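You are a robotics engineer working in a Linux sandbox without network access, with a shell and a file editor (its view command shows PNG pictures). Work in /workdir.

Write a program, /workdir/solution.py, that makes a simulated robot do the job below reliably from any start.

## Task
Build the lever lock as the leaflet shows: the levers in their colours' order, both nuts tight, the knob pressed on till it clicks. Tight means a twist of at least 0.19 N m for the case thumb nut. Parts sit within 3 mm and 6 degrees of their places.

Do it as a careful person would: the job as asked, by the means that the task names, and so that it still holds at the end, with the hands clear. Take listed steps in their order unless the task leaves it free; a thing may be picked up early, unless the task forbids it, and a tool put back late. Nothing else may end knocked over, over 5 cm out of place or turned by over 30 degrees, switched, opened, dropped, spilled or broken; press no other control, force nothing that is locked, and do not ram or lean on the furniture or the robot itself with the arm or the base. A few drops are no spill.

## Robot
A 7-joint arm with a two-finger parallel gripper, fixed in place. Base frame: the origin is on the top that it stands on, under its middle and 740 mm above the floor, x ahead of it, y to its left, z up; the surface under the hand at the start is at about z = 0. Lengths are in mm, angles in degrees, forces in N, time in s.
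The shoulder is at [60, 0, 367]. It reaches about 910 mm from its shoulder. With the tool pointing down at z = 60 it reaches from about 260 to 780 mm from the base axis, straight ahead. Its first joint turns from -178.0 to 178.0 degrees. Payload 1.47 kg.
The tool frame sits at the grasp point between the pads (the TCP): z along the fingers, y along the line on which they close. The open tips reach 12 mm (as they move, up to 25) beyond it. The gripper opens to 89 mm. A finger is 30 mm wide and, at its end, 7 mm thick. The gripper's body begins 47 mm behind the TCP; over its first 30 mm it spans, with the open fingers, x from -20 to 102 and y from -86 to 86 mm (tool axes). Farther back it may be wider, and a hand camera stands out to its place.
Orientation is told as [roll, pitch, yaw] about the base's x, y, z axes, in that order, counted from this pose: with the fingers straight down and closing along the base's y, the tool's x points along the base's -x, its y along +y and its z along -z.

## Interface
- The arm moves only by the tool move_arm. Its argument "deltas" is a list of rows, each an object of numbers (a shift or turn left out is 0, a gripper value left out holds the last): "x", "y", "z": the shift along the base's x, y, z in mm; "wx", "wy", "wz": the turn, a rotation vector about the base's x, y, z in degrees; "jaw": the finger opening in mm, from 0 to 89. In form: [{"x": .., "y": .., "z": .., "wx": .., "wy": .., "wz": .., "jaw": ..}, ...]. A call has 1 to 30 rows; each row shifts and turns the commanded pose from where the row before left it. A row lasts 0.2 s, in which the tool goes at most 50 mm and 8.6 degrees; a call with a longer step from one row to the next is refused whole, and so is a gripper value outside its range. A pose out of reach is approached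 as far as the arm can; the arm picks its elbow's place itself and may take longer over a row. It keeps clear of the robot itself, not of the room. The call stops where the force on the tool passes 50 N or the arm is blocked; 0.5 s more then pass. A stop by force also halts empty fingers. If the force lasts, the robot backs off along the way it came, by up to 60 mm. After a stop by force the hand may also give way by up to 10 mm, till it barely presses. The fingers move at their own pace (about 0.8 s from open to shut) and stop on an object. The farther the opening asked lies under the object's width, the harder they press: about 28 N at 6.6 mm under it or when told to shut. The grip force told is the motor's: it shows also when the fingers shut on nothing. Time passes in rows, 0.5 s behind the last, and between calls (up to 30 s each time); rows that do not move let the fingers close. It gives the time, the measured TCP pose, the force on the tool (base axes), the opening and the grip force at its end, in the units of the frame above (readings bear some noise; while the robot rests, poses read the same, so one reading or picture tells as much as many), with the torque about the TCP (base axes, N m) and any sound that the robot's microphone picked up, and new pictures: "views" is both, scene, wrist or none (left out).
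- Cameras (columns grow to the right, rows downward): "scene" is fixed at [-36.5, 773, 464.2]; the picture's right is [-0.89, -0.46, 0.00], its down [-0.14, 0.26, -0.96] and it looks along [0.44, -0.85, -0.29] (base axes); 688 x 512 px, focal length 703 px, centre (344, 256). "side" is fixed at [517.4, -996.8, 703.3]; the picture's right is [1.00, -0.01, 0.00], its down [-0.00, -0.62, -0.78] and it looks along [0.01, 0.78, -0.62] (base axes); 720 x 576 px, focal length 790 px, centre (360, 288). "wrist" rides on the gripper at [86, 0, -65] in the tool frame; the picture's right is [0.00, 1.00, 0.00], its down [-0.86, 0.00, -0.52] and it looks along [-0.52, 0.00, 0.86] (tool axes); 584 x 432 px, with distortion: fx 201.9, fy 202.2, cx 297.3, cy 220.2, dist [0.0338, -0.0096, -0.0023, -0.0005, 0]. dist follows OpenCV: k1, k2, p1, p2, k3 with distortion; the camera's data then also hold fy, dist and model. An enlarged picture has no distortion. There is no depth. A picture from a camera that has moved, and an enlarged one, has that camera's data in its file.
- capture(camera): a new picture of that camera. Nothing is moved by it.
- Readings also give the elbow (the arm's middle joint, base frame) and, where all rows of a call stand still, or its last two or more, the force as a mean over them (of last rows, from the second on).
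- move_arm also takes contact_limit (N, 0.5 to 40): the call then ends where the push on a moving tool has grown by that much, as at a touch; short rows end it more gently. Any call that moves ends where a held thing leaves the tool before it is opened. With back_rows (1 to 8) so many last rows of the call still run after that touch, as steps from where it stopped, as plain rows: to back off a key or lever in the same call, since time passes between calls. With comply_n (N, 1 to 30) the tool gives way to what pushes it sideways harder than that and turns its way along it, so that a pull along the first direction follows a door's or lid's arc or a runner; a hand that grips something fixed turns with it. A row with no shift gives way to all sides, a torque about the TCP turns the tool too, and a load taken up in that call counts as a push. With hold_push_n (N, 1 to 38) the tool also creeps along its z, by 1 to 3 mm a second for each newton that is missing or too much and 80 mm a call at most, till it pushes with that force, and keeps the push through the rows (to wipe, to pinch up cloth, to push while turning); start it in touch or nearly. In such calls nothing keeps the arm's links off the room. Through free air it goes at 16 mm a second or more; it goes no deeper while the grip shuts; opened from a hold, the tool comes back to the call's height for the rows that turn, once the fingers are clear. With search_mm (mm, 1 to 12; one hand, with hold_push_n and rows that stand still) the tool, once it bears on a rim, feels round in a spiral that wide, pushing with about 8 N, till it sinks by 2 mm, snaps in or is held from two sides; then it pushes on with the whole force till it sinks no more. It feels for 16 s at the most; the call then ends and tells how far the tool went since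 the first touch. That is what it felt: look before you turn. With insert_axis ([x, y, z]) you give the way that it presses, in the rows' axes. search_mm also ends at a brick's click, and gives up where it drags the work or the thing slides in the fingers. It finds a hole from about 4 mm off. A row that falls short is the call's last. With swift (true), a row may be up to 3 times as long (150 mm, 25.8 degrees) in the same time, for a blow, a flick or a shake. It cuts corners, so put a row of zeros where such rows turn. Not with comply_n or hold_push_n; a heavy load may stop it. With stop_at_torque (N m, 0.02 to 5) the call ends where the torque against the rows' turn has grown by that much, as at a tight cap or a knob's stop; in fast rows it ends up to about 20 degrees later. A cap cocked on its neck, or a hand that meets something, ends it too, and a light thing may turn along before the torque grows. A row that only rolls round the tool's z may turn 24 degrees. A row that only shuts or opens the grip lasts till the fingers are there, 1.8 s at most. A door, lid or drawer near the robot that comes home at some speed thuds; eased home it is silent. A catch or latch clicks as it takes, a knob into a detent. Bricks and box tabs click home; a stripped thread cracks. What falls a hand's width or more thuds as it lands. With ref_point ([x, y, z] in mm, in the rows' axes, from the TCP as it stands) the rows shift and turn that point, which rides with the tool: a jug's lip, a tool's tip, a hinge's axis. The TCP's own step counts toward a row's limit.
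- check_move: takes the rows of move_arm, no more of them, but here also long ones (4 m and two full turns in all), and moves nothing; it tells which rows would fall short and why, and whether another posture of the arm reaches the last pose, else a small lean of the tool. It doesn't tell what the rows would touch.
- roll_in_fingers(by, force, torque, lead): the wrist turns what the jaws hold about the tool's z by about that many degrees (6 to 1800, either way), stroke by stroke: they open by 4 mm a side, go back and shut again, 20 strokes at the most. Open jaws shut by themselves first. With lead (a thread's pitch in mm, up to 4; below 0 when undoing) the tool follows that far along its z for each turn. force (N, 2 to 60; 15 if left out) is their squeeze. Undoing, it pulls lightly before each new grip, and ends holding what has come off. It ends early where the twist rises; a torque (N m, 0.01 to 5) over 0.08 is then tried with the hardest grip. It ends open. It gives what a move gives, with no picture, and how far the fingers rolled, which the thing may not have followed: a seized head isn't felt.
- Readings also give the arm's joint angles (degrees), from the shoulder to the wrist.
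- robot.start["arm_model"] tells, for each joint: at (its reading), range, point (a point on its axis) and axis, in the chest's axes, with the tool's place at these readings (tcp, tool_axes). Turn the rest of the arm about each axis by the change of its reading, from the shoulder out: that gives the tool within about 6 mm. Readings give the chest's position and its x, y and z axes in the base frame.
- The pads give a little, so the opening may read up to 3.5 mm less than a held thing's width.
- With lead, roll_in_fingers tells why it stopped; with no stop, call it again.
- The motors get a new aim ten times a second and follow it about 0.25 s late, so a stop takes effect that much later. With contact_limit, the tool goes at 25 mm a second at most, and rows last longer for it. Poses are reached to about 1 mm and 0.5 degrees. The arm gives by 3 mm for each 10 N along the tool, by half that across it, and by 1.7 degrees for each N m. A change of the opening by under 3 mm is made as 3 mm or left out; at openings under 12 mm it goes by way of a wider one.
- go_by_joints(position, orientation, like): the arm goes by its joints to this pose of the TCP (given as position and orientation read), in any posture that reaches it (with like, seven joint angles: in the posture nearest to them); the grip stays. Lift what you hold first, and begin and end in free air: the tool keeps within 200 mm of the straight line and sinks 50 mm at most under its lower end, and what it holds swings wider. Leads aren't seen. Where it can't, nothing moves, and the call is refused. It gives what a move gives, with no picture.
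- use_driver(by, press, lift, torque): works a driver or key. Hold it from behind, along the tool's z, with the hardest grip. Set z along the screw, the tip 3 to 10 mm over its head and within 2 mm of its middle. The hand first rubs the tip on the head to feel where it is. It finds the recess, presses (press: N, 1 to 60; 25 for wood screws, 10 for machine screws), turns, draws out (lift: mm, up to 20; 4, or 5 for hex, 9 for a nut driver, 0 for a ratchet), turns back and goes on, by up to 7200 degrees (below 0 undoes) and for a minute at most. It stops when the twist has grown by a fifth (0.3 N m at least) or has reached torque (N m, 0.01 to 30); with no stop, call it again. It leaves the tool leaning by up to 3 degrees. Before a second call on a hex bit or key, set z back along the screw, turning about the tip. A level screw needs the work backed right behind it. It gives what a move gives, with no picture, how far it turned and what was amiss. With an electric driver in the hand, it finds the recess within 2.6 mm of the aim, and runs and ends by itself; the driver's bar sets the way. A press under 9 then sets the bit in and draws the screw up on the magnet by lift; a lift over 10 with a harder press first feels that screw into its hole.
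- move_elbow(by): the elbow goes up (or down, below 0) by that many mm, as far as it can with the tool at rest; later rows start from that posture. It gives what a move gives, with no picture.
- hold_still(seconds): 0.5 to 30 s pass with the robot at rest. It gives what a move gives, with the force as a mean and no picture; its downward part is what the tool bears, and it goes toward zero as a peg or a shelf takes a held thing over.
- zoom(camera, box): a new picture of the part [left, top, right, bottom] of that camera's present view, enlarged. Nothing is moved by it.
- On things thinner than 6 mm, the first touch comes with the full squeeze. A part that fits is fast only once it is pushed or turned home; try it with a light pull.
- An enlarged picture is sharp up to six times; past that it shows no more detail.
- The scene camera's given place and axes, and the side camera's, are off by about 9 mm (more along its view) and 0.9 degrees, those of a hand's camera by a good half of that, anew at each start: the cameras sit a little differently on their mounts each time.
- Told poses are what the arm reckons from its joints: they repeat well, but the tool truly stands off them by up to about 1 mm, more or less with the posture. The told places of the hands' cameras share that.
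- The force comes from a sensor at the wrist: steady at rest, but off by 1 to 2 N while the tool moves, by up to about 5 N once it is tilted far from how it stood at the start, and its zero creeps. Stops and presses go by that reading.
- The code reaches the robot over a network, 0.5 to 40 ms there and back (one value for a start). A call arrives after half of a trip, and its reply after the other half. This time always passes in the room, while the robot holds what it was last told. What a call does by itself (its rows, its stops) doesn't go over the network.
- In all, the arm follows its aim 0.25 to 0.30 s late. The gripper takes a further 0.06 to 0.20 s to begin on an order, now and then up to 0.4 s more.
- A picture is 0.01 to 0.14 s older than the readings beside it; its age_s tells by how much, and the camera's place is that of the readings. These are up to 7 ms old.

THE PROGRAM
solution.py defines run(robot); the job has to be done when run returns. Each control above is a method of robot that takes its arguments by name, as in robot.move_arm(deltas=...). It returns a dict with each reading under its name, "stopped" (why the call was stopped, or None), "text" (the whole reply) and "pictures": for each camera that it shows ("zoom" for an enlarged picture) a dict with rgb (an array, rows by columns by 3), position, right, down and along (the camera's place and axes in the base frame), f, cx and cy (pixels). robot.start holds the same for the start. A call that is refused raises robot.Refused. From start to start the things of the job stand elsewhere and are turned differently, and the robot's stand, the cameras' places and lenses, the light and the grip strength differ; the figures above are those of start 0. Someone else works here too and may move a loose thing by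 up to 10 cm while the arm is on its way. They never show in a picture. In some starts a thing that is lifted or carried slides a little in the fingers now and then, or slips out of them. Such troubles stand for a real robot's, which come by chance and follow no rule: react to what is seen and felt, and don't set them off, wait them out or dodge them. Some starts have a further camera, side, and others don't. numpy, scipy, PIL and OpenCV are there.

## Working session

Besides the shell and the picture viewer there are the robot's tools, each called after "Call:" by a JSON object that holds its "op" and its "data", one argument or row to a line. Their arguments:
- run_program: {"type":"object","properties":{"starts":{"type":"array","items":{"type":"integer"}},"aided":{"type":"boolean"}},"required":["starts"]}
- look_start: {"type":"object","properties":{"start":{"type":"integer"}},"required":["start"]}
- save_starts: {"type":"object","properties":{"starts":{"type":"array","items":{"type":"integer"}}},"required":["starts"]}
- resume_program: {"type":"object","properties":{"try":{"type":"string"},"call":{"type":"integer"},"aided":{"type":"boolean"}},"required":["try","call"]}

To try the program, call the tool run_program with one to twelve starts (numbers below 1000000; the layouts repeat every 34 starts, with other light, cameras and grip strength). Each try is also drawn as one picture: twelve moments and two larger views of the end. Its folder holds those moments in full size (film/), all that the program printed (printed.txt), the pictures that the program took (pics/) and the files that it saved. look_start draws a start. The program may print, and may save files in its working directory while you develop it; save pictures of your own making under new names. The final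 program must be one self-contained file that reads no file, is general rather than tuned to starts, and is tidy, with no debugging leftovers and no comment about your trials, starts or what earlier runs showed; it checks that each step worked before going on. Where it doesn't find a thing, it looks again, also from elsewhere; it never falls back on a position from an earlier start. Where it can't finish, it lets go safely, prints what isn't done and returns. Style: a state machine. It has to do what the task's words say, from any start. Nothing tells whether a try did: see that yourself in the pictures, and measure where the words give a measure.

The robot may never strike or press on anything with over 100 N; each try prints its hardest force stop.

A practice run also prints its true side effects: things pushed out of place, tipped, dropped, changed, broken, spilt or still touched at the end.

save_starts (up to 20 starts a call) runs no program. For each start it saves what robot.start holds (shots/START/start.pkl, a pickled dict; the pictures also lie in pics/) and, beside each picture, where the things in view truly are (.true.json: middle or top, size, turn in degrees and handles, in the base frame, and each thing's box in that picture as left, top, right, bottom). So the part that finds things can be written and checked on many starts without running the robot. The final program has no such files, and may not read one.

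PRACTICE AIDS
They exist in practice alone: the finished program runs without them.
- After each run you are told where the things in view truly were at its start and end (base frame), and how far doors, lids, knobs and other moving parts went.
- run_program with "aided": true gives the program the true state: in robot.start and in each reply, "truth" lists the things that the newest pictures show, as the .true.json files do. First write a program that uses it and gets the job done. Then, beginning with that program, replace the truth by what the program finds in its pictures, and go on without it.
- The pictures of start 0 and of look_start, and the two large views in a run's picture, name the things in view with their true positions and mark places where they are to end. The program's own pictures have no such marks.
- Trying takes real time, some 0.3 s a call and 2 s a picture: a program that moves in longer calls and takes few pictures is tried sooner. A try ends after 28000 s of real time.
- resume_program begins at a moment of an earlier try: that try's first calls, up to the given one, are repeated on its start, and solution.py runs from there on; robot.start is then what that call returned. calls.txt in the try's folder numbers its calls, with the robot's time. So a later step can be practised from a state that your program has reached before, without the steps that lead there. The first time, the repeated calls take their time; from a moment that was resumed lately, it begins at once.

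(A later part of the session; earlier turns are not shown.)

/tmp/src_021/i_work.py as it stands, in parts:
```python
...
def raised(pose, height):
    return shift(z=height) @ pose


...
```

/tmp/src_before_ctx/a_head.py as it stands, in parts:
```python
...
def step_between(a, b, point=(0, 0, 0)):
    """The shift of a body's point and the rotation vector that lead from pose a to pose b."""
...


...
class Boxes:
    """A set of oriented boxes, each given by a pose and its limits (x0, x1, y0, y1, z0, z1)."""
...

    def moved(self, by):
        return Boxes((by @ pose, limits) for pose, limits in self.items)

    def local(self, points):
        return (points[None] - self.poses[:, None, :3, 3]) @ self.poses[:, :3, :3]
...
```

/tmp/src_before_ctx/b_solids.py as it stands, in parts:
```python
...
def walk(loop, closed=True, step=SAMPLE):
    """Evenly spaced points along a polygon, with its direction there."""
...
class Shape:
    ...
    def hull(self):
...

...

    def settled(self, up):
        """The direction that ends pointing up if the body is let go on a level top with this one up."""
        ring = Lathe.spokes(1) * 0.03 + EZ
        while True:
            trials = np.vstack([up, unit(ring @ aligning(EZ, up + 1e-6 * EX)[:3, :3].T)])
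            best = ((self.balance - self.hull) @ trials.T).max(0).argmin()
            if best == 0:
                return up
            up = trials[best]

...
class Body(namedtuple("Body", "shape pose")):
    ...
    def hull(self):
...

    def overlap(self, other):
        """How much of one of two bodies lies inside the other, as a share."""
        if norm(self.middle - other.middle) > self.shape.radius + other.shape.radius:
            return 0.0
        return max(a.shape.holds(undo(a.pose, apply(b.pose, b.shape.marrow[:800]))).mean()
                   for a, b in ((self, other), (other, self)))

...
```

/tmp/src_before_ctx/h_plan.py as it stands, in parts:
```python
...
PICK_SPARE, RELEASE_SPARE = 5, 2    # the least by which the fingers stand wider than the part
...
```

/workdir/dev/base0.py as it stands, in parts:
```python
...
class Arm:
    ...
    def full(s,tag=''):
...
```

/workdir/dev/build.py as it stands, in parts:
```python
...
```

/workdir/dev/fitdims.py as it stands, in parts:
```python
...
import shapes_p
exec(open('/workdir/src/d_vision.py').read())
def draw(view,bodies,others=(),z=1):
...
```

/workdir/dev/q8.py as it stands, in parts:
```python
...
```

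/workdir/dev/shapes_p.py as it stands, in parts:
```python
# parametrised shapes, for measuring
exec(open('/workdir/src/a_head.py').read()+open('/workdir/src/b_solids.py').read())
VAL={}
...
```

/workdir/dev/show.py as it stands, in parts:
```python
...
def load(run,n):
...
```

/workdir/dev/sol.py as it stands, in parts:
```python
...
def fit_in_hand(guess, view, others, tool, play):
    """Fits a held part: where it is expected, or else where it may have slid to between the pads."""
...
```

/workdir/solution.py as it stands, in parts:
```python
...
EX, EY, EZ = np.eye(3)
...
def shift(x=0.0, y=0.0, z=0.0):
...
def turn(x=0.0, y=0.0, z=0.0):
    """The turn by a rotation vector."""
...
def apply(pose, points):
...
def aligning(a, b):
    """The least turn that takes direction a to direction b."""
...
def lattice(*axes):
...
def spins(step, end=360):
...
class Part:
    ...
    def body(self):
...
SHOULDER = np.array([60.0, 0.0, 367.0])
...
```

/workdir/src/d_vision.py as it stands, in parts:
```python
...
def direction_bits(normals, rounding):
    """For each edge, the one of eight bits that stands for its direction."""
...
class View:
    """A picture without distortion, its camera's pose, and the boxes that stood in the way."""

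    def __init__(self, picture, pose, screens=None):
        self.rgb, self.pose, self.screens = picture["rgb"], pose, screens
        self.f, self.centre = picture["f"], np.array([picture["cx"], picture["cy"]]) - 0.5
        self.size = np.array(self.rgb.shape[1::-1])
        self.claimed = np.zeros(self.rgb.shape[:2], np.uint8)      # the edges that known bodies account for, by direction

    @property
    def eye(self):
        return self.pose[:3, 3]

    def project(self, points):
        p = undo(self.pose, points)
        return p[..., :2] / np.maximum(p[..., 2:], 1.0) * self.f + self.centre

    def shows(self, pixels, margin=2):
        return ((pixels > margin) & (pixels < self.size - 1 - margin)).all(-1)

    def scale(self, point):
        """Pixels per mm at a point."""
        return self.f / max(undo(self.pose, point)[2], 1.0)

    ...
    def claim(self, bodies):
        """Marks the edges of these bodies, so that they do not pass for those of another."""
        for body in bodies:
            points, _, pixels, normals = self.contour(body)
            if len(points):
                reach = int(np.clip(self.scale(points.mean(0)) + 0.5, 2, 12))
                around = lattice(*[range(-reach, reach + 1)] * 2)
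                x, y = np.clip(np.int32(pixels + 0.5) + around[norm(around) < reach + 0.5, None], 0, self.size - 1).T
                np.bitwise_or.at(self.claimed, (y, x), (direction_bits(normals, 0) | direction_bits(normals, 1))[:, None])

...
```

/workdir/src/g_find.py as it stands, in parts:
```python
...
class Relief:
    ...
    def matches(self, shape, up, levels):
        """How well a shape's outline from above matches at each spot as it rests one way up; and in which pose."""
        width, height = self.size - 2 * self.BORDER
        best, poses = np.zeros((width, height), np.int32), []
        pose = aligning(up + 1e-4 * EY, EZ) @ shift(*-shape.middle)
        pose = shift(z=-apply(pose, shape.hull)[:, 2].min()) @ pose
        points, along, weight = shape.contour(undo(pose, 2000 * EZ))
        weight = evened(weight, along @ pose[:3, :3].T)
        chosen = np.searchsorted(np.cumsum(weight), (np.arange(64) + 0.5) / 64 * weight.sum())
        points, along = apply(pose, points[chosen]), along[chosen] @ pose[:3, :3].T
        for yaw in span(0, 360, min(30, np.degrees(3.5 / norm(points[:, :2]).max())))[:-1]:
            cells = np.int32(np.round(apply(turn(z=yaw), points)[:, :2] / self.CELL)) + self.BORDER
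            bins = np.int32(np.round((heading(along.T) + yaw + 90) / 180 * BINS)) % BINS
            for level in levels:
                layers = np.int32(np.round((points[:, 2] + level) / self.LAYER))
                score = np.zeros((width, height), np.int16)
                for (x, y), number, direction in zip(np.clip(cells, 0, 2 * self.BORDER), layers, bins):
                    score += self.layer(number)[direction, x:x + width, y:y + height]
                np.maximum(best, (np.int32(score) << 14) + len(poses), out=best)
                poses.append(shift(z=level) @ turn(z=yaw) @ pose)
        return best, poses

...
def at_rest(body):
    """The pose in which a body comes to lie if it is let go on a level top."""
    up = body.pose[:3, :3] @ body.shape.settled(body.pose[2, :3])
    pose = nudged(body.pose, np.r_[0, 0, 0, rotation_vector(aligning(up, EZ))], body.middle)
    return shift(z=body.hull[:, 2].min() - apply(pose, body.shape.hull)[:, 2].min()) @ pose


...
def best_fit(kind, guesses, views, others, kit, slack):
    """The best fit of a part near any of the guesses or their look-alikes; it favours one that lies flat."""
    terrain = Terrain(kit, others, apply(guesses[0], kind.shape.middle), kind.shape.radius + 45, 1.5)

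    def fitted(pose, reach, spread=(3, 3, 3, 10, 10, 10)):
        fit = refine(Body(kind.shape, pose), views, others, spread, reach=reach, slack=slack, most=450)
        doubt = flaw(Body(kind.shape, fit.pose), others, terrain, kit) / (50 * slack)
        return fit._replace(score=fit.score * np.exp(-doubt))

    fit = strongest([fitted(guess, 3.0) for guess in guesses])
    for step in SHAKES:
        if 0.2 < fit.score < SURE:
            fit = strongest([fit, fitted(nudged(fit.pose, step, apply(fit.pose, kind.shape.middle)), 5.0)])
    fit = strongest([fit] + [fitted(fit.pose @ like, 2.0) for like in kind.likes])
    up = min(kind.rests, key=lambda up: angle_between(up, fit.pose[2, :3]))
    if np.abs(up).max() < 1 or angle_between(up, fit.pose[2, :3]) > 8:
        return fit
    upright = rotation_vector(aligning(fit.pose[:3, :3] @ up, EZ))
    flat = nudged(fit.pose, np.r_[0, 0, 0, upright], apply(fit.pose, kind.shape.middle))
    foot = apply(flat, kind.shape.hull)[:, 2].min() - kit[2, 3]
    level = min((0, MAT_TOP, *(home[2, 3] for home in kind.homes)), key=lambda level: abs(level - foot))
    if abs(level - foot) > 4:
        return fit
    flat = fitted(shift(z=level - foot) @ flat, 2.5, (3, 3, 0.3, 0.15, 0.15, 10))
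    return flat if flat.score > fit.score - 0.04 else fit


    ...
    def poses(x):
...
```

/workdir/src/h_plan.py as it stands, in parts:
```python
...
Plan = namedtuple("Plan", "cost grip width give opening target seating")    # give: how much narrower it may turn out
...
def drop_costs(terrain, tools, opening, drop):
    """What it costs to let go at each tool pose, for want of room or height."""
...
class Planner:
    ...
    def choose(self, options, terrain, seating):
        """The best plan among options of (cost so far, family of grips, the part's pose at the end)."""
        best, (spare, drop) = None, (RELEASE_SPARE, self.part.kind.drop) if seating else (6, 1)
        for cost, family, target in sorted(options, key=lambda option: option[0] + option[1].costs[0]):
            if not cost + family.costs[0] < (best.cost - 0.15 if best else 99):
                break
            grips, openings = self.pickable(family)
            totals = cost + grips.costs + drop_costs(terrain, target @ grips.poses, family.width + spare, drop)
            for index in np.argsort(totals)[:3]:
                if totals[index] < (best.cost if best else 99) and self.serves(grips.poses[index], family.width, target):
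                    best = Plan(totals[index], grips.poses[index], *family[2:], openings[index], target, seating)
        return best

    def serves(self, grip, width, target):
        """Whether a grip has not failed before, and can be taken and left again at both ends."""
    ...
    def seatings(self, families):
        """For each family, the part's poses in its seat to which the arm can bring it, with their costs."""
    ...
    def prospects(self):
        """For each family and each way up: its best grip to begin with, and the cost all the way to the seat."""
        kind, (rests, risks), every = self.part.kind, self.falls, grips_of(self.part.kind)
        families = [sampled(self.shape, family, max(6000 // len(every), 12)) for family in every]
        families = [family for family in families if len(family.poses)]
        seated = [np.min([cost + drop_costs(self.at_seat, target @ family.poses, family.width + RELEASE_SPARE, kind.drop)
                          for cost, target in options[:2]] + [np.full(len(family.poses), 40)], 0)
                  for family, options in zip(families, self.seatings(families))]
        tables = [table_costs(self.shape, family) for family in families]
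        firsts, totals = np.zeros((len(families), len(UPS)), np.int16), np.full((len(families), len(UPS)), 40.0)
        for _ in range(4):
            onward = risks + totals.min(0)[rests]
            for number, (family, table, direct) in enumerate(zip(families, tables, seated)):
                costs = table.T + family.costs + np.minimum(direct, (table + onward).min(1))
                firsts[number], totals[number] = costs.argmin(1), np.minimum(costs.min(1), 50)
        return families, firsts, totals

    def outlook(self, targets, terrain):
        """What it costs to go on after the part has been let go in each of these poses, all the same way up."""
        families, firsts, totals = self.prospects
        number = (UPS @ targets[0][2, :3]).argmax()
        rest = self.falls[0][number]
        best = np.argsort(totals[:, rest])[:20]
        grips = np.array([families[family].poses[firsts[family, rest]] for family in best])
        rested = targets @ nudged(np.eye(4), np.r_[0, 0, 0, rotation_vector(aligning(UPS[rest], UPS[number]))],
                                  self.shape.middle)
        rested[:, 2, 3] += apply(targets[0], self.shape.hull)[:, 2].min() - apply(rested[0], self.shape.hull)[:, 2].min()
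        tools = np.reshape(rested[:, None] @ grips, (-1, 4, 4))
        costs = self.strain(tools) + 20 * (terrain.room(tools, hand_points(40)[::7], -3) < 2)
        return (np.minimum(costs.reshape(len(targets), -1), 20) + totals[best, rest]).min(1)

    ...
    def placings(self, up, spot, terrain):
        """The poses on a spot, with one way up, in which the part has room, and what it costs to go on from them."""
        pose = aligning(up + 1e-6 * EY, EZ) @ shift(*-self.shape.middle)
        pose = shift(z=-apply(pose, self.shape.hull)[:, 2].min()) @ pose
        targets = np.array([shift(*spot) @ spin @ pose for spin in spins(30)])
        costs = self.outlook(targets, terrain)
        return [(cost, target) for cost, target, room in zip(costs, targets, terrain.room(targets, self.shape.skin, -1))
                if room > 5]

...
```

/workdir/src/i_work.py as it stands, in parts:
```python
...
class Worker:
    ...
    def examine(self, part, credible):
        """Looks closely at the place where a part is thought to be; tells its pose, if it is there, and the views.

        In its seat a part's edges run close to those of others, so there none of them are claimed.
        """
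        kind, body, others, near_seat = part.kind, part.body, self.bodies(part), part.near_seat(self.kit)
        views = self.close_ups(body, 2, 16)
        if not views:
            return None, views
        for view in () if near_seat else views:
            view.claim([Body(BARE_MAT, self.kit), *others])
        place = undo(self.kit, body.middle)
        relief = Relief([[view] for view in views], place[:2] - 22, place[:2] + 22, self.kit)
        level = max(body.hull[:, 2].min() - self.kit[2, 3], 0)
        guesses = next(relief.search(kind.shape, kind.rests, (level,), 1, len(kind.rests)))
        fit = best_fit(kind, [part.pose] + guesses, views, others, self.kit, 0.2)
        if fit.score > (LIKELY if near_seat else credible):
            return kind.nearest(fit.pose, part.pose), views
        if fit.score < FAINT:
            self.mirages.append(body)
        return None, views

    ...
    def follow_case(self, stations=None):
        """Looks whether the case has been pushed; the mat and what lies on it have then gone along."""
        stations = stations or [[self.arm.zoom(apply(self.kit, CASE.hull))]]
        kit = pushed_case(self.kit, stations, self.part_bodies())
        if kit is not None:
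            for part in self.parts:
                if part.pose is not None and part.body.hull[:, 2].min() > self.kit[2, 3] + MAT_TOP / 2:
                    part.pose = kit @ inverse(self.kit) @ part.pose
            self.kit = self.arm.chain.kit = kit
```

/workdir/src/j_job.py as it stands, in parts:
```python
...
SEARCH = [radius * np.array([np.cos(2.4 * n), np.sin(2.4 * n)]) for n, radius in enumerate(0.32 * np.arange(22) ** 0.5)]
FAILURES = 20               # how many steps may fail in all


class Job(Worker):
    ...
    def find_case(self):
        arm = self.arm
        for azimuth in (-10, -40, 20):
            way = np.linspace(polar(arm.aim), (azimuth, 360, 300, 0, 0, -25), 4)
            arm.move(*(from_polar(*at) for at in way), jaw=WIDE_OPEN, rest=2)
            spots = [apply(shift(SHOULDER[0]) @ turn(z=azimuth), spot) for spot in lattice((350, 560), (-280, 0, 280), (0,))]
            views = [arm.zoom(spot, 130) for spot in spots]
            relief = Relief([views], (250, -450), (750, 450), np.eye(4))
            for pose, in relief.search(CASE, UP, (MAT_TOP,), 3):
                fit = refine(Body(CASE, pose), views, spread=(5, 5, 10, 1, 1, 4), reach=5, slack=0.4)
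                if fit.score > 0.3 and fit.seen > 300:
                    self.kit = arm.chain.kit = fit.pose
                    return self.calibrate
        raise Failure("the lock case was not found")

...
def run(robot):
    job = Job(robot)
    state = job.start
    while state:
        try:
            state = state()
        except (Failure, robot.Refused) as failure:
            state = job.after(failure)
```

```bash
cd /workdir && dev/E <<'E'
sub('src/d_vision.py','''        self.claimed = np.zeros(self.rgb.shape[:2], np.uint8)      # the edges that known bodies account for, by direction''','''        self.claimed = np.zeros(self.rgb.shape[:2], np.uint8)      # the edges of known bodies, by direction''')
sub('src/d_vision.py','''                np.bitwise_or.at(self.claimed, (y, x), (direction_bits(normals, 0) | direction_bits(normals, 1))[:, None])''','''                bits = direction_bits(normals, 0) | direction_bits(normals, 1)
                np.bitwise_or.at(self.claimed, (y, x), bits[:, None])''')
sub('src/h_plan.py','''                if totals[index] < (best.cost if best else 99) and self.serves(grips.poses[index], family.width, target):
                    best = Plan(totals[index], grips.poses[index], *family[2:], openings[index], target, seating)''','''                total, grip = totals[index], grips.poses[index]
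                if total < (best.cost if best else 99) and self.serves(grip, family.width, target):
                    best = Plan(total, grip, family.width, family.give, openings[index], target, seating)''')
sub('src/h_plan.py','''        seated = [np.min([cost + drop_costs(self.at_seat, target @ family.poses, family.width + RELEASE_SPARE, kind.drop)
                          for cost, target in options[:2]] + [np.full(len(family.poses), 40)], 0)
                  for family, options in zip(families, self.seatings(families))]''','''        seated = [np.min([cost + drop_costs(self.at_seat, target @ grips, width + RELEASE_SPARE, kind.drop)
                          for cost, target in options[:2]] + [np.full(len(grips), 40)], 0)
                  for (grips, _, width, _), options in zip(families, self.seatings(families))]''')
sub('src/h_plan.py','''        rested[:, 2, 3] += apply(targets[0], self.shape.hull)[:, 2].min() - apply(rested[0], self.shape.hull)[:, 2].min()''','''        rested[:, 2, 3] += Body(self.shape, targets[0]).foot - Body(self.shape, rested[0]).foot''')
sub('src/j_job.py','''            spots = [apply(shift(SHOULDER[0]) @ turn(z=azimuth), spot) for spot in lattice((350, 560), (-280, 0, 280), (0,))]
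''','''            spots = apply(shift(SHOULDER[0]) @ turn(z=azimuth), lattice((350, 560), (-280, 0, 280), (0,)))
''')
sub('src/b_solids.py','''    def overlap(self, other):
        """How much''','''    @property
    def foot(self):
        """The height of its lowest point."""
        return self.hull[:, 2].min()

    def overlap(self, other):
        """How much''')
sub('src/g_find.py','''    return shift(z=body.hull[:, 2].min() - apply(pose, body.shape.hull)[:, 2].min()) @ pose''','''    return raised(pose, body.foot - Body(body.shape, pose).foot)''')
sub('src/g_find.py','''    foot = apply(flat, kind.shape.hull)[:, 2].min() - kit[2, 3]''','''    foot = Body(kind.shape, flat).foot - kit[2, 3]''')
sub('src/g_find.py','''        pose = aligning(up + 1e-4 * EY, EZ) @ shift(*-shape.middle)
        pose = shift(z=-apply(pose, shape.hull)[:, 2].min()) @ pose
''','''        pose = shape.standing(up)
''')
sub('src/h_plan.py','''        pose = aligning(up + 1e-6 * EY, EZ) @ shift(*-self.shape.middle)
        pose = shift(z=-apply(pose, self.shape.hull)[:, 2].min()) @ pose
        targets = np.array([shift(*spot) @ spin @ pose for spin in spins(30)])''','''        targets = np.array([shift(*spot) @ spin @ self.shape.standing(up) for spin in spins(30)])''')
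sub('src/b_solids.py','''    def settled(self, up):''','''    def standing(self, up):
        """The pose in which the body stands over the origin with this direction up."""
        pose = aligning(up + 1e-4 * EY, EZ) @ shift(*-self.middle)
        return raised(pose, -apply(pose, self.hull)[:, 2].min())

    def settled(self, up):''')
sub('src/i_work.py','''        level = max(body.hull[:, 2].min() - self.kit[2, 3], 0)''','''        level = max(body.foot - self.kit[2, 3], 0)''')
sub('src/i_work.py','''part.body.hull[:, 2].min() > self.kit''','''part.body.foot > self.kit''')
sub('src/j_job.py','''        except (Failure, robot.Refused) as failure:''','''        except (Failure, robot.Refused, *BAD_DATA) as failure:''')
sub('src/j_job.py','''FAILURES = 20               # how many steps may fail in all
''','''FAILURES = 20               # how many steps may fail in all
BAD_DATA = (ValueError, IndexError, cv2.error)      # what a fit or a plan raises when it has nothing to go on
''')
E
python3 dev/build.py; awk 'length>120{print FILENAME":"FNR": "length}' src/*.py; python3 - <<'E'
import ast,re
src=open('/workdir/solution.py').read();t=ast.parse(src)
names=set()
for n in ast.walk(t):
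    if isinstance(n,(ast.FunctionDef,ast.ClassDef)): names.add(n.name)
    if isinstance(n,ast.Name) and isinstance(n.ctx,ast.Store): names.add(n.id)
    if isinstance(n,ast.Attribute) and isinstance(n.ctx,ast.Store): names.add(n.attr)
    if isinstance(n,ast.alias): names.add(n.asname or n.name)
used={n.id for n in ast.walk(t) if isinstance(n,ast.Name) and isinstance(n.ctx,ast.Load)}|{n.attr for n in ast.walk(t) if isinstance(n,ast.Attribute) and isinstance(n.ctx,ast.Load)}
print(sorted(names-used))
# unused locals / params per function
for f in ast.walk(t):
    if isinstance(f,ast.FunctionDef):
        st={n.id for n in ast.walk(f) if isinstance(n,ast.Name) and isinstance(n.ctx,ast.Store)}|{a.arg for a in f.args.args}
        ld={n.id for n in ast.walk(f) if isinstance(n,ast.Name) and isinstance(n.ctx,ast.Load)}
        if st-ld-{'_','self'}: print(f.name,st-ld-{'_','self'})
E
tail -c 600 solution.py
```

```text
2410 lines
['_', '__add__', 'moved']
preference {'at'}
t part.done]
        print("Not done: " + ", ".join(missing) if missing else "The lock is built.")

    def after(self, failure):
        """The state that follows on a failure."""
        print(f"Trouble: {failure}")
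        self.failures += 1
        beyond = self.failures - FAILURES
        return self.recover if beyond <= 0 else self.finish if beyond == 1 else self.report


def run(robot):
    job = Job(robot)
    state = job.start
    while state:
        try:
            state = state()
        except (Failure, robot.Refused, *BAD_DATA) as failure:
            state = job.after(failure)
```

```bash
cd /workdir && dev/E <<'E'
sub('src/a_head.py','''    def moved(self, by):
        return Boxes((by @ pose, limits) for pose, limits in self.items)

''','')
E
python3 dev/build.py t_log.py && cd dev && python3 - <<'E'
from show import *
for run,n in (('041_start61',76),('041_start61',104),('041_start42',35)):
    name,b,fit,views,others,fr,kit=load(run,n)
    f=fit_in_hand(b,views[0],others,fr,2.0)
    print(run,n,round(f.score,2),step_between(b.pose,f.pose).round(1))
E
python3 q8.py 041_start42; cd ..
```

```text
2495 lines
041_start61 76 0.69 [-0.2  0.3 -0.2  0.6  0.5 27.9]
041_start61 104 0.62 [-0.2 -0.5 -0.2  0.1 -0.1  0.3]
041_start42 35 0.7 [-0.1 -0.  -0.1  0.2 -0.1 -1.3]
42 39s  dead .61/.00 red  .59/.00 foll .57/.00 curt .56/.30 latc .50/.30 keep .46/.33 cove .54/.00 firs .65/.00 spin .66/.00 knob .51/.00 key .57/.00
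```

Call:
{"op": "run_program", "data": {
  "starts": [118,121,123,124,125,128,104,113]
}}

```text
start 118: the program ran to its end; ended at 1192 s after 871 calls; force stops 0; side effects: none; picture: runs/042_start118/film.png
truly, at the start (base frame, mm): dead bolt middle [317.0, -58.0, 31.0], turned 45.0 degrees; red lock lever middle [340.0, 110.0, 21.0], turned -45.0 degrees; yellow lock lever middle [258.0, 28.0, 21.0], turned -45.0 degrees; green lock lever middle [381.0, 151.0, 21.0], turned -45.0 degrees; blue lock lever middle [217.0, -13.0, 21.0], turned -45.0 degrees; white lock lever middle [299.0, 69.0, 21.0], turned -45.0 degrees; key curtain middle [559.0, -280.0, 23.0], turned 116.0 degrees; latch follower middle [583.0, -315.0, 25.0], turned -45.0 degrees; latch bolt middle [401.0, 30.0, 20.0], turned 99.0 degrees; bolt keep middle [549.0, -394.0, 27.0], turned 71.0 degrees; clear lock cover middle [698.0, -224.0, 27.0], turned -45.0 degrees; knob spindle middle [428.0, -223.0, 41.0], turned -45.0 degrees; bit key middle [474.0, -269.0, 53.0], turned -45.0 degrees; case thumb nut middle [401.0, -307.0, 7.0], turned -29.0 degrees; case thumb nut middle [364.0, -144.0, 18.0], turned -109.0 degrees; door knob middle [648.0, -329.0, 33.0], turned 101.0 degrees
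truly, at the end (base frame, mm): dead bolt middle [483.0, -142.0, 46.0], turned -45.0 degrees; red lock lever middle [467.0, -125.0, 38.0], turned -45.0 degrees; yellow lock lever middle [467.0, -126.0, 41.0], turned -46.0 degrees; green lock lever middle [467.0, -126.0, 44.0], turned -45.0 degrees; blue lock lever middle [467.0, -126.0, 47.0], turned -46.0 degrees; white lock lever middle [467.0, -126.0, 50.0], turned -45.0 degrees; key curtain middle [493.0, -113.0, 45.0], turned -44.0 degrees; latch follower middle [469.0, -57.0, 47.0], turned -45.0 degrees; latch bolt middle [528.0, -105.0, 42.0], turned -46.0 degrees; bolt keep middle [545.0, -170.0, 45.0], turned -46.0 degrees; clear lock cover middle [480.0, -106.0, 68.0], turned -45.0 degrees; knob spindle middle [475.0, -51.0, 62.0], turned -45.0 degrees; bit key middle [492.0, -113.0, 75.0], turned -46.0 degrees; case thumb nut middle [521.0, -139.0, 72.0], turned 135.0 degrees; case thumb nut middle [418.0, -85.0, 72.0], turned 57.0 degrees; door knob middle [475.0, -51.0, 90.0], turned 127.0 degrees
Trouble: the red lever slipped
kit [480.5 -105.5 -0.1] -45.2
The lock is built.

start 121: the program ran to its end; ended at 1097 s after 746 calls; force stops 0; side effects: none; picture: runs/042_start121/film.png
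truly, at the start (base frame, mm): dead bolt middle [317.0, -199.0, 31.0], turned 45.0 degrees; red lock lever middle [340.0, -32.0, 21.0], turned -45.0 degrees; yellow lock lever middle [258.0, -114.0, 21.0], turned -45.0 degrees; green lock lever middle [381.0, 9.0, 21.0], turned -45.0 degrees; blue lock lever middle [217.0, -155.0, 21.0], turned -45.0 degrees; white lock lever middle [299.0, -73.0, 21.0], turned -45.0 degrees; key curtain middle [548.0, -414.0, 23.0], turned -45.0 degrees; latch follower middle [605.0, -457.0, 25.0], turned 124.0 degrees; latch bolt middle [398.0, -88.0, 20.0], turned 31.0 degrees; bolt keep middle [528.0, -560.0, 15.0], turned -111.0 degrees; clear lock cover middle [698.0, -366.0, 27.0], turned -45.0 degrees; knob spindle middle [428.0, -364.0, 41.0], turned -45.0 degrees; bit key middle [474.0, -410.0, 53.0], turned -45.0 degrees; case thumb nut middle [380.0, -308.0, 18.0], turned 68.0 degrees; case thumb nut middle [337.0, -364.0, 7.0], turned -79.0 degrees; door knob middle [643.0, -488.0, 33.0], turned -45.0 degrees
truly, at the end (base frame, mm): dead bolt middle [483.0, -284.0, 46.0], turned -45.0 degrees; red lock lever middle [467.0, -267.0, 38.0], turned -45.0 degrees; yellow lock lever middle [467.0, -267.0, 41.0], turned -45.0 degrees; green lock lever middle [467.0, -267.0, 44.0], turned -44.0 degrees; blue lock lever middle [468.0, -267.0, 47.0], turned -45.0 degrees; white lock lever middle [467.0, -267.0, 50.0], turned -45.0 degrees; key curtain middle [493.0, -254.0, 45.0], turned -44.0 degrees; latch follower middle [469.0, -198.0, 47.0], turned -44.0 degrees; latch bolt middle [528.0, -246.0, 42.0], turned -46.0 degrees; bolt keep middle [545.0, -312.0, 45.0], turned -45.0 degrees; clear lock cover middle [480.0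, -246.0, 68.0], turned -45.0 degrees; knob spindle middle [474.0, -192.0, 62.0], turned -44.0 degrees; bit key middle [493.0, -253.0, 75.0], turned -45.0 degrees; case thumb nut middle [418.0, -227.0, 72.0], turned -160.0 degrees; case thumb nut middle [521.0, -280.0, 72.0], turned 149.0 degrees; door knob middle [474.0, -192.0, 90.0], turned -88.0 degrees
kit [480.6 -247.1 -0.0] -45.1
The lock is built.

start 123: the program ran to its end; ended at 1249 s after 890 calls; force stops 0; side effects: none; picture: runs/042_start123/film.png
truly, at the start (base frame, mm): dead bolt middle [387.0, -58.0, 31.0], turned 45.0 degrees; red lock lever middle [411.0, 110.0, 21.0], turned -45.0 degrees; yellow lock lever middle [329.0, 28.0, 21.0], turned -45.0 degrees; green lock lever middle [452.0, 151.0, 21.0], turned -45.0 degrees; blue lock lever middle [288.0, -13.0, 21.0], turned -45.0 degrees; white lock lever middle [370.0, 69.0, 21.0], turned -45.0 degrees; key curtain middle [612.0, -428.0, 12.0], turned -36.0 degrees; latch follower middle [738.0, -429.0, 8.0], turned 77.0 degrees; latch bolt middle [552.0, 51.0, 20.0], turned -28.0 degrees; bolt keep middle [548.0, -361.0, 16.0], turned -137.0 degrees; clear lock cover middle [769.0, -224.0, 27.0], turned -45.0 degrees; knob spindle middle [499.0, -223.0, 41.0], turned -45.0 degrees; bit key middle [544.0, -269.0, 53.0], turned -45.0 degrees; case thumb nut middle [462.0, -286.0, 7.0], turned -24.0 degrees; case thumb nut middle [422.0, -155.0, 18.0], turned 97.0 degrees; door knob middle [692.0, -324.0, 33.0], turned -73.0 degrees
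truly, at the end (base frame, mm): dead bolt middle [553.0, -143.0, 46.0], turned -45.0 degrees; red lock lever middle [536.0, -126.0, 38.0], turned -45.0 degrees; yellow lock lever middle [536.0, -126.0, 41.0], turned -45.0 degrees; green lock lever middle [536.0, -126.0, 44.0], turned -45.0 degrees; blue lock lever middle [537.0, -126.0, 47.0], turned -44.0 degrees; white lock lever middle [537.0, -126.0, 50.0], turned -45.0 degrees; key curtain middle [563.0, -112.0, 45.0], turned -46.0 degrees; latch follower middle [539.0, -57.0, 47.0], turned -46.0 degrees; latch bolt middle [597.0, -105.0, 42.0], turned -45.0 degrees; bolt keep middle [615.0, -171.0, 45.0], turned -45.0 degrees; clear lock cover middle [550.0, -105.0, 68.0], turned -45.0 degrees; knob spindle middle [545.0, -52.0, 62.0], turned -46.0 degrees; bit key middle [563.0, -113.0, 75.0], turned -45.0 degrees; case thumb nut middle [590.0, -139.0, 72.0], turned -149.0 degrees; case thumb nut middle [488.0, -86.0, 72.0], turned -130.0 degrees; door knob middle [545.0, -52.0, 90.0], turned -51.0 degrees
Trouble: the fingers did not close on the first nut
kit [550.4 -105.4 -0.0] -45.0
The lock is built.

start 124: the program ran to its end; ended at 1076 s after 741 calls; force stops 0; side effects: none; picture: runs/042_start124/film.png
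truly, at the start (base frame, mm): dead bolt middle [281.0, -23.0, 31.0], turned 45.0 degrees; red lock lever middle [305.0, 145.0, 21.0], turned -45.0 degrees; yellow lock lever middle [223.0, 63.0, 21.0], turned -45.0 degrees; green lock lever middle [346.0, 186.0, 21.0], turned -45.0 degrees; blue lock lever middle [182.0, 22.0, 21.0], turned -45.0 degrees; white lock lever middle [264.0, 104.0, 21.0], turned -45.0 degrees; key curtain middle [513.0, -237.0, 23.0], turned -45.0 degrees; latch follower middle [548.0, -279.0, 25.0], turned -45.0 degrees; latch bolt middle [389.0, 85.0, 20.0], turned 45.0 degrees; bolt keep middle [483.0, -385.0, 15.0], turned 52.0 degrees; clear lock cover middle [663.0, -189.0, 27.0], turned -45.0 degrees; knob spindle middle [392.0, -187.0, 41.0], turned -45.0 degrees; bit key middle [438.0, -233.0, 53.0], turned -45.0 degrees; case thumb nut middle [227.0, -211.0, 7.0], turned 177.0 degrees; case thumb nut middle [288.0, -80.0, 18.0], turned 70.0 degrees; door knob middle [608.0, -311.0, 33.0], turned -45.0 degrees
truly, at the end (base frame, mm): dead bolt middle [447.0, -107.0, 46.0], turned -45.0 degrees; red lock lever middle [430.0, -91.0, 38.0], turned -45.0 degrees; yellow lock lever middle [431.0, -91.0, 41.0], turned -44.0 degrees; green lock lever middle [431.0, -90.0, 44.0], turned -45.0 degrees; blue lock lever middle [430.0, -91.0, 47.0], turned -45.0 degrees; white lock lever middle [431.0, -91.0, 50.0], turned -45.0 degrees; key curtain middle [457.0, -77.0, 45.0], turned -45.0 degrees; latch follower middle [433.0, -22.0, 47.0], turned -47.0 degrees; latch bolt middle [492.0, -70.0, 42.0], turned -46.0 degrees; bolt keep middle [509.0, -135.0, 45.0], turned -45.0 degrees; clear lock cover middle [444.0, -70.0, 68.0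], turned -45.0 degrees; knob spindle middle [439.0, -17.0, 62.0], turned -47.0 degrees; bit key middle [457.0, -77.0, 75.0], turned -45.0 degrees; case thumb nut middle [484.0, -104.0, 72.0], turned -18.0 degrees; case thumb nut middle [382.0, -50.0, 72.0], turned -130.0 degrees; door knob middle [439.0, -17.0, 90.0], turned -15.0 degrees
kit [443.9 -70.4 0.0] -44.9
The lock is built.

start 125: the program ran to its end; ended at 1166 s after 838 calls; force stops 0; side effects: none; picture: runs/042_start125/film.png
truly, at the start (base frame, mm): dead bolt middle [246.0, -199.0, 31.0], turned 45.0 degrees; red lock lever middle [269.0, -32.0, 21.0], turned -45.0 degrees; yellow lock lever middle [187.0, -114.0, 21.0], turned -45.0 degrees; green lock lever middle [310.0, 9.0, 21.0], turned -45.0 degrees; blue lock lever middle [146.0, -155.0, 21.0], turned -45.0 degrees; white lock lever middle [228.0, -73.0, 21.0], turned -45.0 degrees; key curtain middle [482.0, -571.0, 12.0], turned 171.0 degrees; latch follower middle [553.0, -560.0, 25.0], turned -25.0 degrees; latch bolt middle [354.0, -92.0, 20.0], turned 45.0 degrees; bolt keep middle [365.0, -503.0, 16.0], turned 179.0 degrees; clear lock cover middle [627.0, -366.0, 27.0], turned -45.0 degrees; knob spindle middle [357.0, -364.0, 41.0], turned -45.0 degrees; bit key middle [403.0, -410.0, 53.0], turned -45.0 degrees; case thumb nut middle [172.0, -354.0, 7.0], turned 45.0 degrees; case thumb nut middle [268.0, -408.0, 7.0], turned -132.0 degrees; door knob middle [595.0, -513.0, 33.0], turned -60.0 degrees
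truly, at the end (base frame, mm): dead bolt middle [412.0, -284.0, 46.0], turned -45.0 degrees; red lock lever middle [396.0, -267.0, 38.0], turned -44.0 degrees; yellow lock lever middle [396.0, -267.0, 41.0], turned -44.0 degrees; green lock lever middle [396.0, -267.0, 44.0], turned -45.0 degrees; blue lock lever middle [397.0, -268.0, 47.0], turned -45.0 degrees; white lock lever middle [397.0, -268.0, 50.0], turned -45.0 degrees; key curtain middle [423.0, -254.0, 45.0], turned -45.0 degrees; latch follower middle [398.0, -199.0, 47.0], turned -47.0 degrees; latch bolt middle [457.0, -247.0, 42.0], turned -45.0 degrees; bolt keep middle [475.0, -313.0, 45.0], turned -45.0 degrees; clear lock cover middle [410.0, -247.0, 68.0], turned -45.0 degrees; knob spindle middle [404.0, -194.0, 62.0], turned -50.0 degrees; bit key middle [422.0, -254.0, 75.0], turned -45.0 degrees; case thumb nut middle [347.0, -227.0, 72.0], turned -160.0 degrees; case thumb nut middle [450.0, -280.0, 72.0], turned 22.0 degrees; door knob middle [404.0, -194.0, 90.0], turned 13.0 degrees
Trouble: the red lever slipped
kit [409.1 -247.1 -0.1] -45.0
The lock is built.

start 128: the program ran to its end; ended at 1246 s after 899 calls; force stops 0; side effects: none; picture: runs/042_start128/film.png
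truly, at the start (base frame, mm): dead bolt middle [387.0, -199.0, 31.0], turned 45.0 degrees; red lock lever middle [411.0, -32.0, 21.0], turned -45.0 degrees; yellow lock lever middle [329.0, -114.0, 21.0], turned -45.0 degrees; green lock lever middle [452.0, 9.0, 21.0], turned -45.0 degrees; blue lock lever middle [288.0, -155.0, 21.0], turned -45.0 degrees; white lock lever middle [370.0, -73.0, 21.0], turned -45.0 degrees; key curtain middle [619.0, -414.0, 23.0], turned -45.0 degrees; latch follower middle [633.0, -577.0, 14.0], turned -123.0 degrees; latch bolt middle [495.0, -92.0, 20.0], turned 45.0 degrees; bolt keep middle [525.0, -508.0, 16.0], turned 17.0 degrees; clear lock cover middle [769.0, -366.0, 27.0], turned -45.0 degrees; knob spindle middle [499.0, -364.0, 41.0], turned -45.0 degrees; bit key middle [544.0, -410.0, 53.0], turned -45.0 degrees; case thumb nut middle [476.0, -428.0, 7.0], turned 71.0 degrees; case thumb nut middle [388.0, -397.0, 7.0], turned -112.0 degrees; door knob middle [675.0, -448.0, 33.0], turned -69.0 degrees
truly, at the end (base frame, mm): dead bolt middle [554.0, -284.0, 46.0], turned -45.0 degrees; red lock lever middle [537.0, -268.0, 38.0], turned -44.0 degrees; yellow lock lever middle [537.0, -267.0, 41.0], turned -45.0 degrees; green lock lever middle [537.0, -268.0, 44.0], turned -45.0 degrees; blue lock lever middle [538.0, -268.0, 47.0], turned -45.0 degrees; white lock lever middle [537.0, -267.0, 50.0], turned -45.0 degrees; key curtain middle [563.0, -254.0, 45.0], turned -45.0 degrees; latch follower middle [539.0, -199.0, 47.0], turned -43.0 degrees; latch bolt middle [598.0, -247.0, 42.0], turned -45.0 degrees; bolt keep middle [615.0, -312.0, 45.0], turned -45.0 degrees; clear lock cover middle [551.0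, -247.0, 68.0], turned -45.0 degrees; knob spindle middle [545.0, -193.0, 62.0], turned -43.0 degrees; bit key middle [563.0, -254.0, 75.0], turned -45.0 degrees; case thumb nut middle [488.0, -227.0, 72.0], turned -46.0 degrees; case thumb nut middle [591.0, -280.0, 72.0], turned 60.0 degrees; door knob middle [545.0, -193.0, 90.0], turned -71.0 degrees
Trouble: the first nut slipped
Trouble: the knob slipped
kit [550.4 -247.3 -0.5] -45.1
The lock is built.

start 104: the program ran to its end; ended at 1199 s after 829 calls; force stops 0; side effects: none; picture: runs/042_start104/film.png
truly, at the start (base frame, mm): dead bolt middle [312.0, 136.0, 31.0], turned 68.0 degrees; red lock lever middle [213.0, 268.0, 21.0], turned 0.0 degrees; yellow lock lever middle [213.0, 152.0, 21.0], turned 0.0 degrees; green lock lever middle [213.0, 326.0, 21.0], turned 0.0 degrees; blue lock lever middle [213.0, 94.0, 21.0], turned 0.0 degrees; white lock lever middle [213.0, 210.0, 21.0], turned 0.0 degrees; key curtain middle [630.0, 145.0, 23.0], turned 0.0 degrees; latch follower middle [768.0, 80.0, 25.0], turned -164.0 degrees; latch bolt middle [328.0, 335.0, 20.0], turned 177.0 degrees; bolt keep middle [677.0, 48.0, 24.0], turned 68.0 degrees; clear lock cover middle [702.0, 285.0, 27.0], turned 0.0 degrees; knob spindle middle [510.0, 95.0, 41.0], turned 0.0 degrees; bit key middle [575.0, 95.0, 53.0], turned 0.0 degrees; case thumb nut middle [414.0, 12.0, 7.0], turned 81.0 degrees; case thumb nut middle [503.0, -36.0, 7.0], turned 9.0 degrees; door knob middle [750.0, 160.0, 33.0], turned 0.0 degrees
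truly, at the end (base frame, mm): dead bolt middle [491.0, 191.0, 46.0], turned 0.0 degrees; red lock lever middle [468.0, 191.0, 38.0], turned 0.0 degrees; yellow lock lever middle [469.0, 191.0, 41.0], turned 0.0 degrees; green lock lever middle [469.0, 191.0, 44.0], turned 0.0 degrees; blue lock lever middle [469.0, 191.0, 47.0], turned 0.0 degrees; white lock lever middle [469.0, 191.0, 50.0], turned 0.0 degrees; key curtain middle [478.0, 219.0, 45.0], turned -1.0 degrees; latch follower middle [421.0, 241.0, 47.0], turned 0.0 degrees; latch bolt middle [496.0, 249.0, 42.0], turned 0.0 degrees; bolt keep middle [555.0, 215.0, 45.0], turned 0.0 degrees; clear lock cover middle [463.0, 215.0, 68.0], turned 0.0 degrees; knob spindle middle [422.0, 249.0, 62.0], turned 0.0 degrees; bit key middle [477.0, 219.0, 75.0], turned 0.0 degrees; case thumb nut middle [405.0, 185.0, 72.0], turned -100.0 degrees; case thumb nut middle [515.0, 220.0, 72.0], turned -180.0 degrees; door knob middle [422.0, 249.0, 90.0], turned 21.0 degrees
Trouble: the keep slipped
kit [462.5 214.8 -0.1] -0.3
The lock is built.

start 113: the program ran to its end; ended at 1277 s after 924 calls; force stops 0; side effects: none; picture: runs/042_start113/film.png
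truly, at the start (base frame, mm): dead bolt middle [314.0, -123.0, 29.0], turned 3.0 degrees; red lock lever middle [340.0, 39.0, 21.0], turned -45.0 degrees; yellow lock lever middle [258.0, -43.0, 21.0], turned -45.0 degrees; green lock lever middle [381.0, 80.0, 21.0], turned -45.0 degrees; blue lock lever middle [217.0, -84.0, 21.0], turned -45.0 degrees; white lock lever middle [299.0, -2.0, 21.0], turned -45.0 degrees; key curtain middle [548.0, -343.0, 23.0], turned -45.0 degrees; latch follower middle [603.0, -511.0, 25.0], turned -36.0 degrees; latch bolt middle [424.0, -21.0, 20.0], turned 45.0 degrees; bolt keep middle [540.0, -415.0, 27.0], turned 45.0 degrees; clear lock cover middle [698.0, -295.0, 27.0], turned -45.0 degrees; knob spindle middle [428.0, -293.0, 41.0], turned -45.0 degrees; bit key middle [474.0, -339.0, 53.0], turned -45.0 degrees; case thumb nut middle [272.0, -255.0, 7.0], turned 52.0 degrees; case thumb nut middle [305.0, -318.0, 7.0], turned -140.0 degrees; door knob middle [643.0, -417.0, 33.0], turned -45.0 degrees
truly, at the end (base frame, mm): dead bolt middle [482.0, -213.0, 46.0], turned -45.0 degrees; red lock lever middle [467.0, -197.0, 38.0], turned -45.0 degrees; yellow lock lever middle [467.0, -197.0, 41.0], turned -45.0 degrees; green lock lever middle [467.0, -197.0, 44.0], turned -45.0 degrees; blue lock lever middle [467.0, -197.0, 47.0], turned -45.0 degrees; white lock lever middle [467.0, -197.0, 50.0], turned -45.0 degrees; key curtain middle [493.0, -184.0, 45.0], turned -43.0 degrees; latch follower middle [469.0, -128.0, 47.0], turned -44.0 degrees; latch bolt middle [528.0, -176.0, 42.0], turned -45.0 degrees; bolt keep middle [545.0, -241.0, 45.0], turned -45.0 degrees; clear lock cover middle [480.0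, -176.0, 68.0], turned -45.0 degrees; knob spindle middle [474.0, -122.0, 62.0], turned -44.0 degrees; bit key middle [493.0, -183.0, 75.0], turned -45.0 degrees; case thumb nut middle [520.0, -210.0, 72.0], turned -152.0 degrees; case thumb nut middle [418.0, -157.0, 72.0], turned 32.0 degrees; door knob middle [474.0, -122.0, 90.0], turned -83.0 degrees
Trouble: the spindle does not go into its seat
kit [480.3 -176.7 -0.0] -45.0
The lock is built.
```

```bash
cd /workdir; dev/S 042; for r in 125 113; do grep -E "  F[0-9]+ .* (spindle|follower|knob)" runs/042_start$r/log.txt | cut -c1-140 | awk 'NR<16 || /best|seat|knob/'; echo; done
```

```text
042_start104 real 1621 dead:epii red:epii keep:ep!428 epi
042_start113 real 1736 second:epiit spindl:epiiiiiiiiiiiiiiiiiiiiii!657 PTepi
042_start118 real 1616 red:ep!175 epi first :epiiiiiit second:epiiiiiiit
042_start121 real 1450 keep:epTepi
042_start123 real 1593 follow:epTepTepi first :ep!459 Seepit second:epite key:epiepi
042_start124 real 1401 keep:epTepi key:epie
042_start125 real 1572 red:ep!142 epi latch:epiiiiii first :epiit spindl:epiiiiii
042_start128 real 1531 dead:epii cover:epii first :ep!437 epite second:epiit knob:ep!733 SepTepik
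  F33 best_fit follower score 0.68 seen 275 moved [-0.2 1.0 -1.0 0.0 0.1 -0.1] at [322.4 -118.4 23.4] tilt 0.0
  F34 fit_in_hand follower score 0.67 seen 134 moved [0.1 -0.4 -0.3 -0.5 -0.1 0.1] at [322.4 -118.7 36.3] tilt 0.5
  F35 fit_in_hand follower score 0.69 seen 132 moved [0.1 -0.0 -0.1 0.1 -0.0 0.3] at [-42.2 26.0 84.4] tilt 0.3
  F36 fit_in_hand follower score 0.68 seen 130 moved [0.2 0.2 -0.1 0.0 0.0 -0.0] at [-41.4 25.9 62.9] tilt 0.3
  F37 fit_in_seat follower score 0.73 seen 137 moved [-0.3 -0.3 0.1 0.1 0.1 0.3] at [-42.3 25.7 46.6] tilt 0.1
  F74 best_fit spindle score 0.62 seen 158 moved [0.5 -0.1 0.1 0.1 -0.2 -0.6] at [46.6 -119.9 41.1] tilt 0.3
  F75 fit_in_hand spindle score 0.65 seen 92 moved [-0.3 0.4 -0.0 0.4 -0.7 0.2] at [46.2 -120.0 72.9] tilt 0.6
  F76 fit_in_hand spindle score 0.62 seen 90 moved [-0.2 0.3 -0.0 -0.9 0.2 2.7] at [-42.9 33.3 105.1] tilt 0.7
  F77 fit_in_hand spindle score 0.60 seen 74 moved [-0.1 0.0 0.1 -0.0 -0.1 0.9] at [-41.7 33.9 104.9] tilt 0.3
  F78 fit_in_hand spindle score 0.58 seen 74 moved [0.1 0.0 0.2 -0.0 -0.2 1.8] at [-42.0 34.4 104.1] tilt 0.5
  F79 fit_in_hand spindle score 0.59 seen 74 moved [-0.0 0.0 0.1 -0.1 -0.1 0.6] at [-42.1 33.6 104.5] tilt 0.5
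  F80 fit_in_hand spindle score 0.60 seen 74 moved [-0.1 0.1 0.0 -0.0 -0.1 0.2] at [-42.1 33.2 104.2] tilt 0.1
  F81 fit_in_hand spindle score 0.60 seen 74 moved [-0.1 0.2 0.1 -0.1 -0.1 1.0] at [-42.6 33.0 104.4] tilt 0.1
  F82 fit_in_hand spindle score 0.58 seen 75 moved [-0.1 -0.1 0.1 -0.0 -0.2 1.4] at [-42.3 35.2 103.8] tilt 0.2
  F83 fit_in_seat spindle score 0.73 seen 67 moved [-0.1 0.6 0.0 0.1 -0.0 1.2] at [-42.1 34.6 62.5] tilt 0.1
  F84 best_fit knob score 0.60 seen 269 moved [0.2 0.6 -0.9 0.0 0.1 0.2] at [319.2 -56.2 32.1] tilt 0.1
  F85 fit_in_hand knob score 0.72 seen 138 moved [0.3 0.5 -0.3 0.2 -0.3 0.1] at [319.2 -57.1 45.1] tilt 0.6
  F86 fit_in_hand knob score 0.72 seen 138 moved [-0.3 0.1 -0.0 0.0 -0.0 0.0] at [-42.4 33.4 123.1] tilt 0.3
  F87 fit_in_hand knob score 0.72 seen 134 moved [0.1 0.2 -0.0 0.0 0.0 0.0] at [-41.3 34.0 123.3] tilt 0.2
  F88 fit_in_seat knob score 0.68 seen 116 moved [0.7 0.7 1.9 -0.4 0.4 0.0] at [-41.3 34.7 91.9] tilt 0.5
  F89 fit_in_seat knob score 0.74 seen 129 moved [0.3 0.1 0.3 -0.2 0.0 0.0] at [-41.7 34.1 90.3] tilt 0.2

  F31 best_fit follower score 0.65 seen 287 moved [0.4 -0.1 -0.3 0.0 -0.0 1.0] at [324.3 -150.1 24.7] tilt 0.0
  F32 fit_in_hand follower score 0.66 seen 88 moved [0.0 -0.1 -0.1 0.1 0.1 -0.2] at [323.8 -149.7 37.1] tilt 0.1
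  F33 fit_in_hand follower score 0.65 seen 88 moved [0.3 -0.0 0.0 0.0 -0.0 0.1] at [-41.8 26.0 84.8] tilt 0.2
  F34 fit_in_hand follower score 0.64 seen 83 moved [-0.2 0.1 -0.1 0.1 0.1 0.5] at [-41.4 25.7 62.7] tilt 0.3
  F35 fit_in_seat follower score 0.70 seen 102 moved [0.1 0.4 0.2 -0.1 0.1 0.5] at [-41.9 26.4 46.7] tilt 0.2
  F67 best_fit spindle score 0.64 seen 159 moved [-0.2 0.1 0.2 0.3 0.3 83.2] at [45.8 -120.1 41.2] tilt 0.3
  F68 fit_in_hand spindle score 0.55 seen 91 moved [-0.1 0.5 0.0 0.3 0.1 -3.5] at [46.0 -120.3 72.6] tilt 0.6
  F69 fit_in_hand spindle score 0.49 seen 91 moved [-0.2 0.1 0.1 0.3 0.2 -13.4] at [-42.2 33.5 105.7] tilt 0.2
  F70 fit_in_hand spindle score 0.54 seen 75 moved [0.4 0.3 0.2 -1.1 0.7 1.8] at [-41.6 33.5 103.9] tilt 1.2
  F71 fit_in_hand spindle score 0.51 seen 75 moved [-0.0 0.4 0.1 -1.4 0.0 2.3] at [-42.6 34.4 104.9] tilt 0.5
  F72 fit_in_hand spindle score 0.52 seen 75 moved [-0.1 0.4 0.0 -1.4 0.1 2.9] at [-42.3 33.4 104.9] tilt 0.3
  F73 fit_in_hand spindle score 0.51 seen 76 moved [-0.1 0.2 0.1 -1.5 0.0 2.9] at [-41.5 34.0 105.0] tilt 0.1
  F74 fit_in_hand spindle score 0.53 seen 75 moved [-0.0 0.4 0.1 -1.4 0.2 3.1] at [-42.4 33.6 104.9] tilt 0.5
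  F75 fit_in_hand spindle score 0.52 seen 74 moved [-0.2 0.6 0.0 -1.5 0.0 2.8] at [-42.9 34.2 104.8] tilt 0.1
  F76 fit_in_hand spindle score 0.53 seen 76 moved [-0.0 0.3 0.1 -1.5 0.0 3.6] at [-42.1 35.0 104.6] tilt 0.3
  F93 best_fit spindle score 0.48 seen 188 moved [0.4 0.5 0.2 0.3 -0.4 89.7] at [110.7 -229.4 30.1] tilt 0.1
  F97 fit_in_seat spindle score 0.59 seen 72 moved [-0.2 -0.6 0.1 0.0 -0.1 -1.7] at [-42.2 33.4 62.6] tilt 0.2
  F98 best_fit knob score 0.57 seen 266 moved [0.3 -0.2 0.1 -0.0 -0.0 -0.2] at [286.1 -55.3 33.5] tilt 0.1
  F99 fit_in_hand knob score 0.56 seen 132 moved [0.2 0.2 -0.4 0.2 -0.2 0.1] at [285.8 -55.8 45.3] tilt 0.2
  F100 fit_in_hand knob score 0.70 seen 136 moved [0.3 -0.1 -0.0 0.0 -0.1 0.0] at [-41.8 34.5 123.8] tilt 0.4
  F101 fit_in_hand knob score 0.70 seen 135 moved [0.0 0.0 -0.1 -0.1 -0.0 -0.1] at [-41.9 33.6 123.3] tilt 0.4
  F102 fit_in_seat knob score 0.68 seen 122 moved [0.8 -0.1 2.3 0.1 0.2 0.0] at [-41.2 33.9 92.3] tilt 0.2
  F103 fit_in_seat knob score 0.73 seen 135 moved [-0.1 0.1 0.5 -0.0 0.0 0.0] at [-42.1 34.1 90.5] tilt 0.0
```

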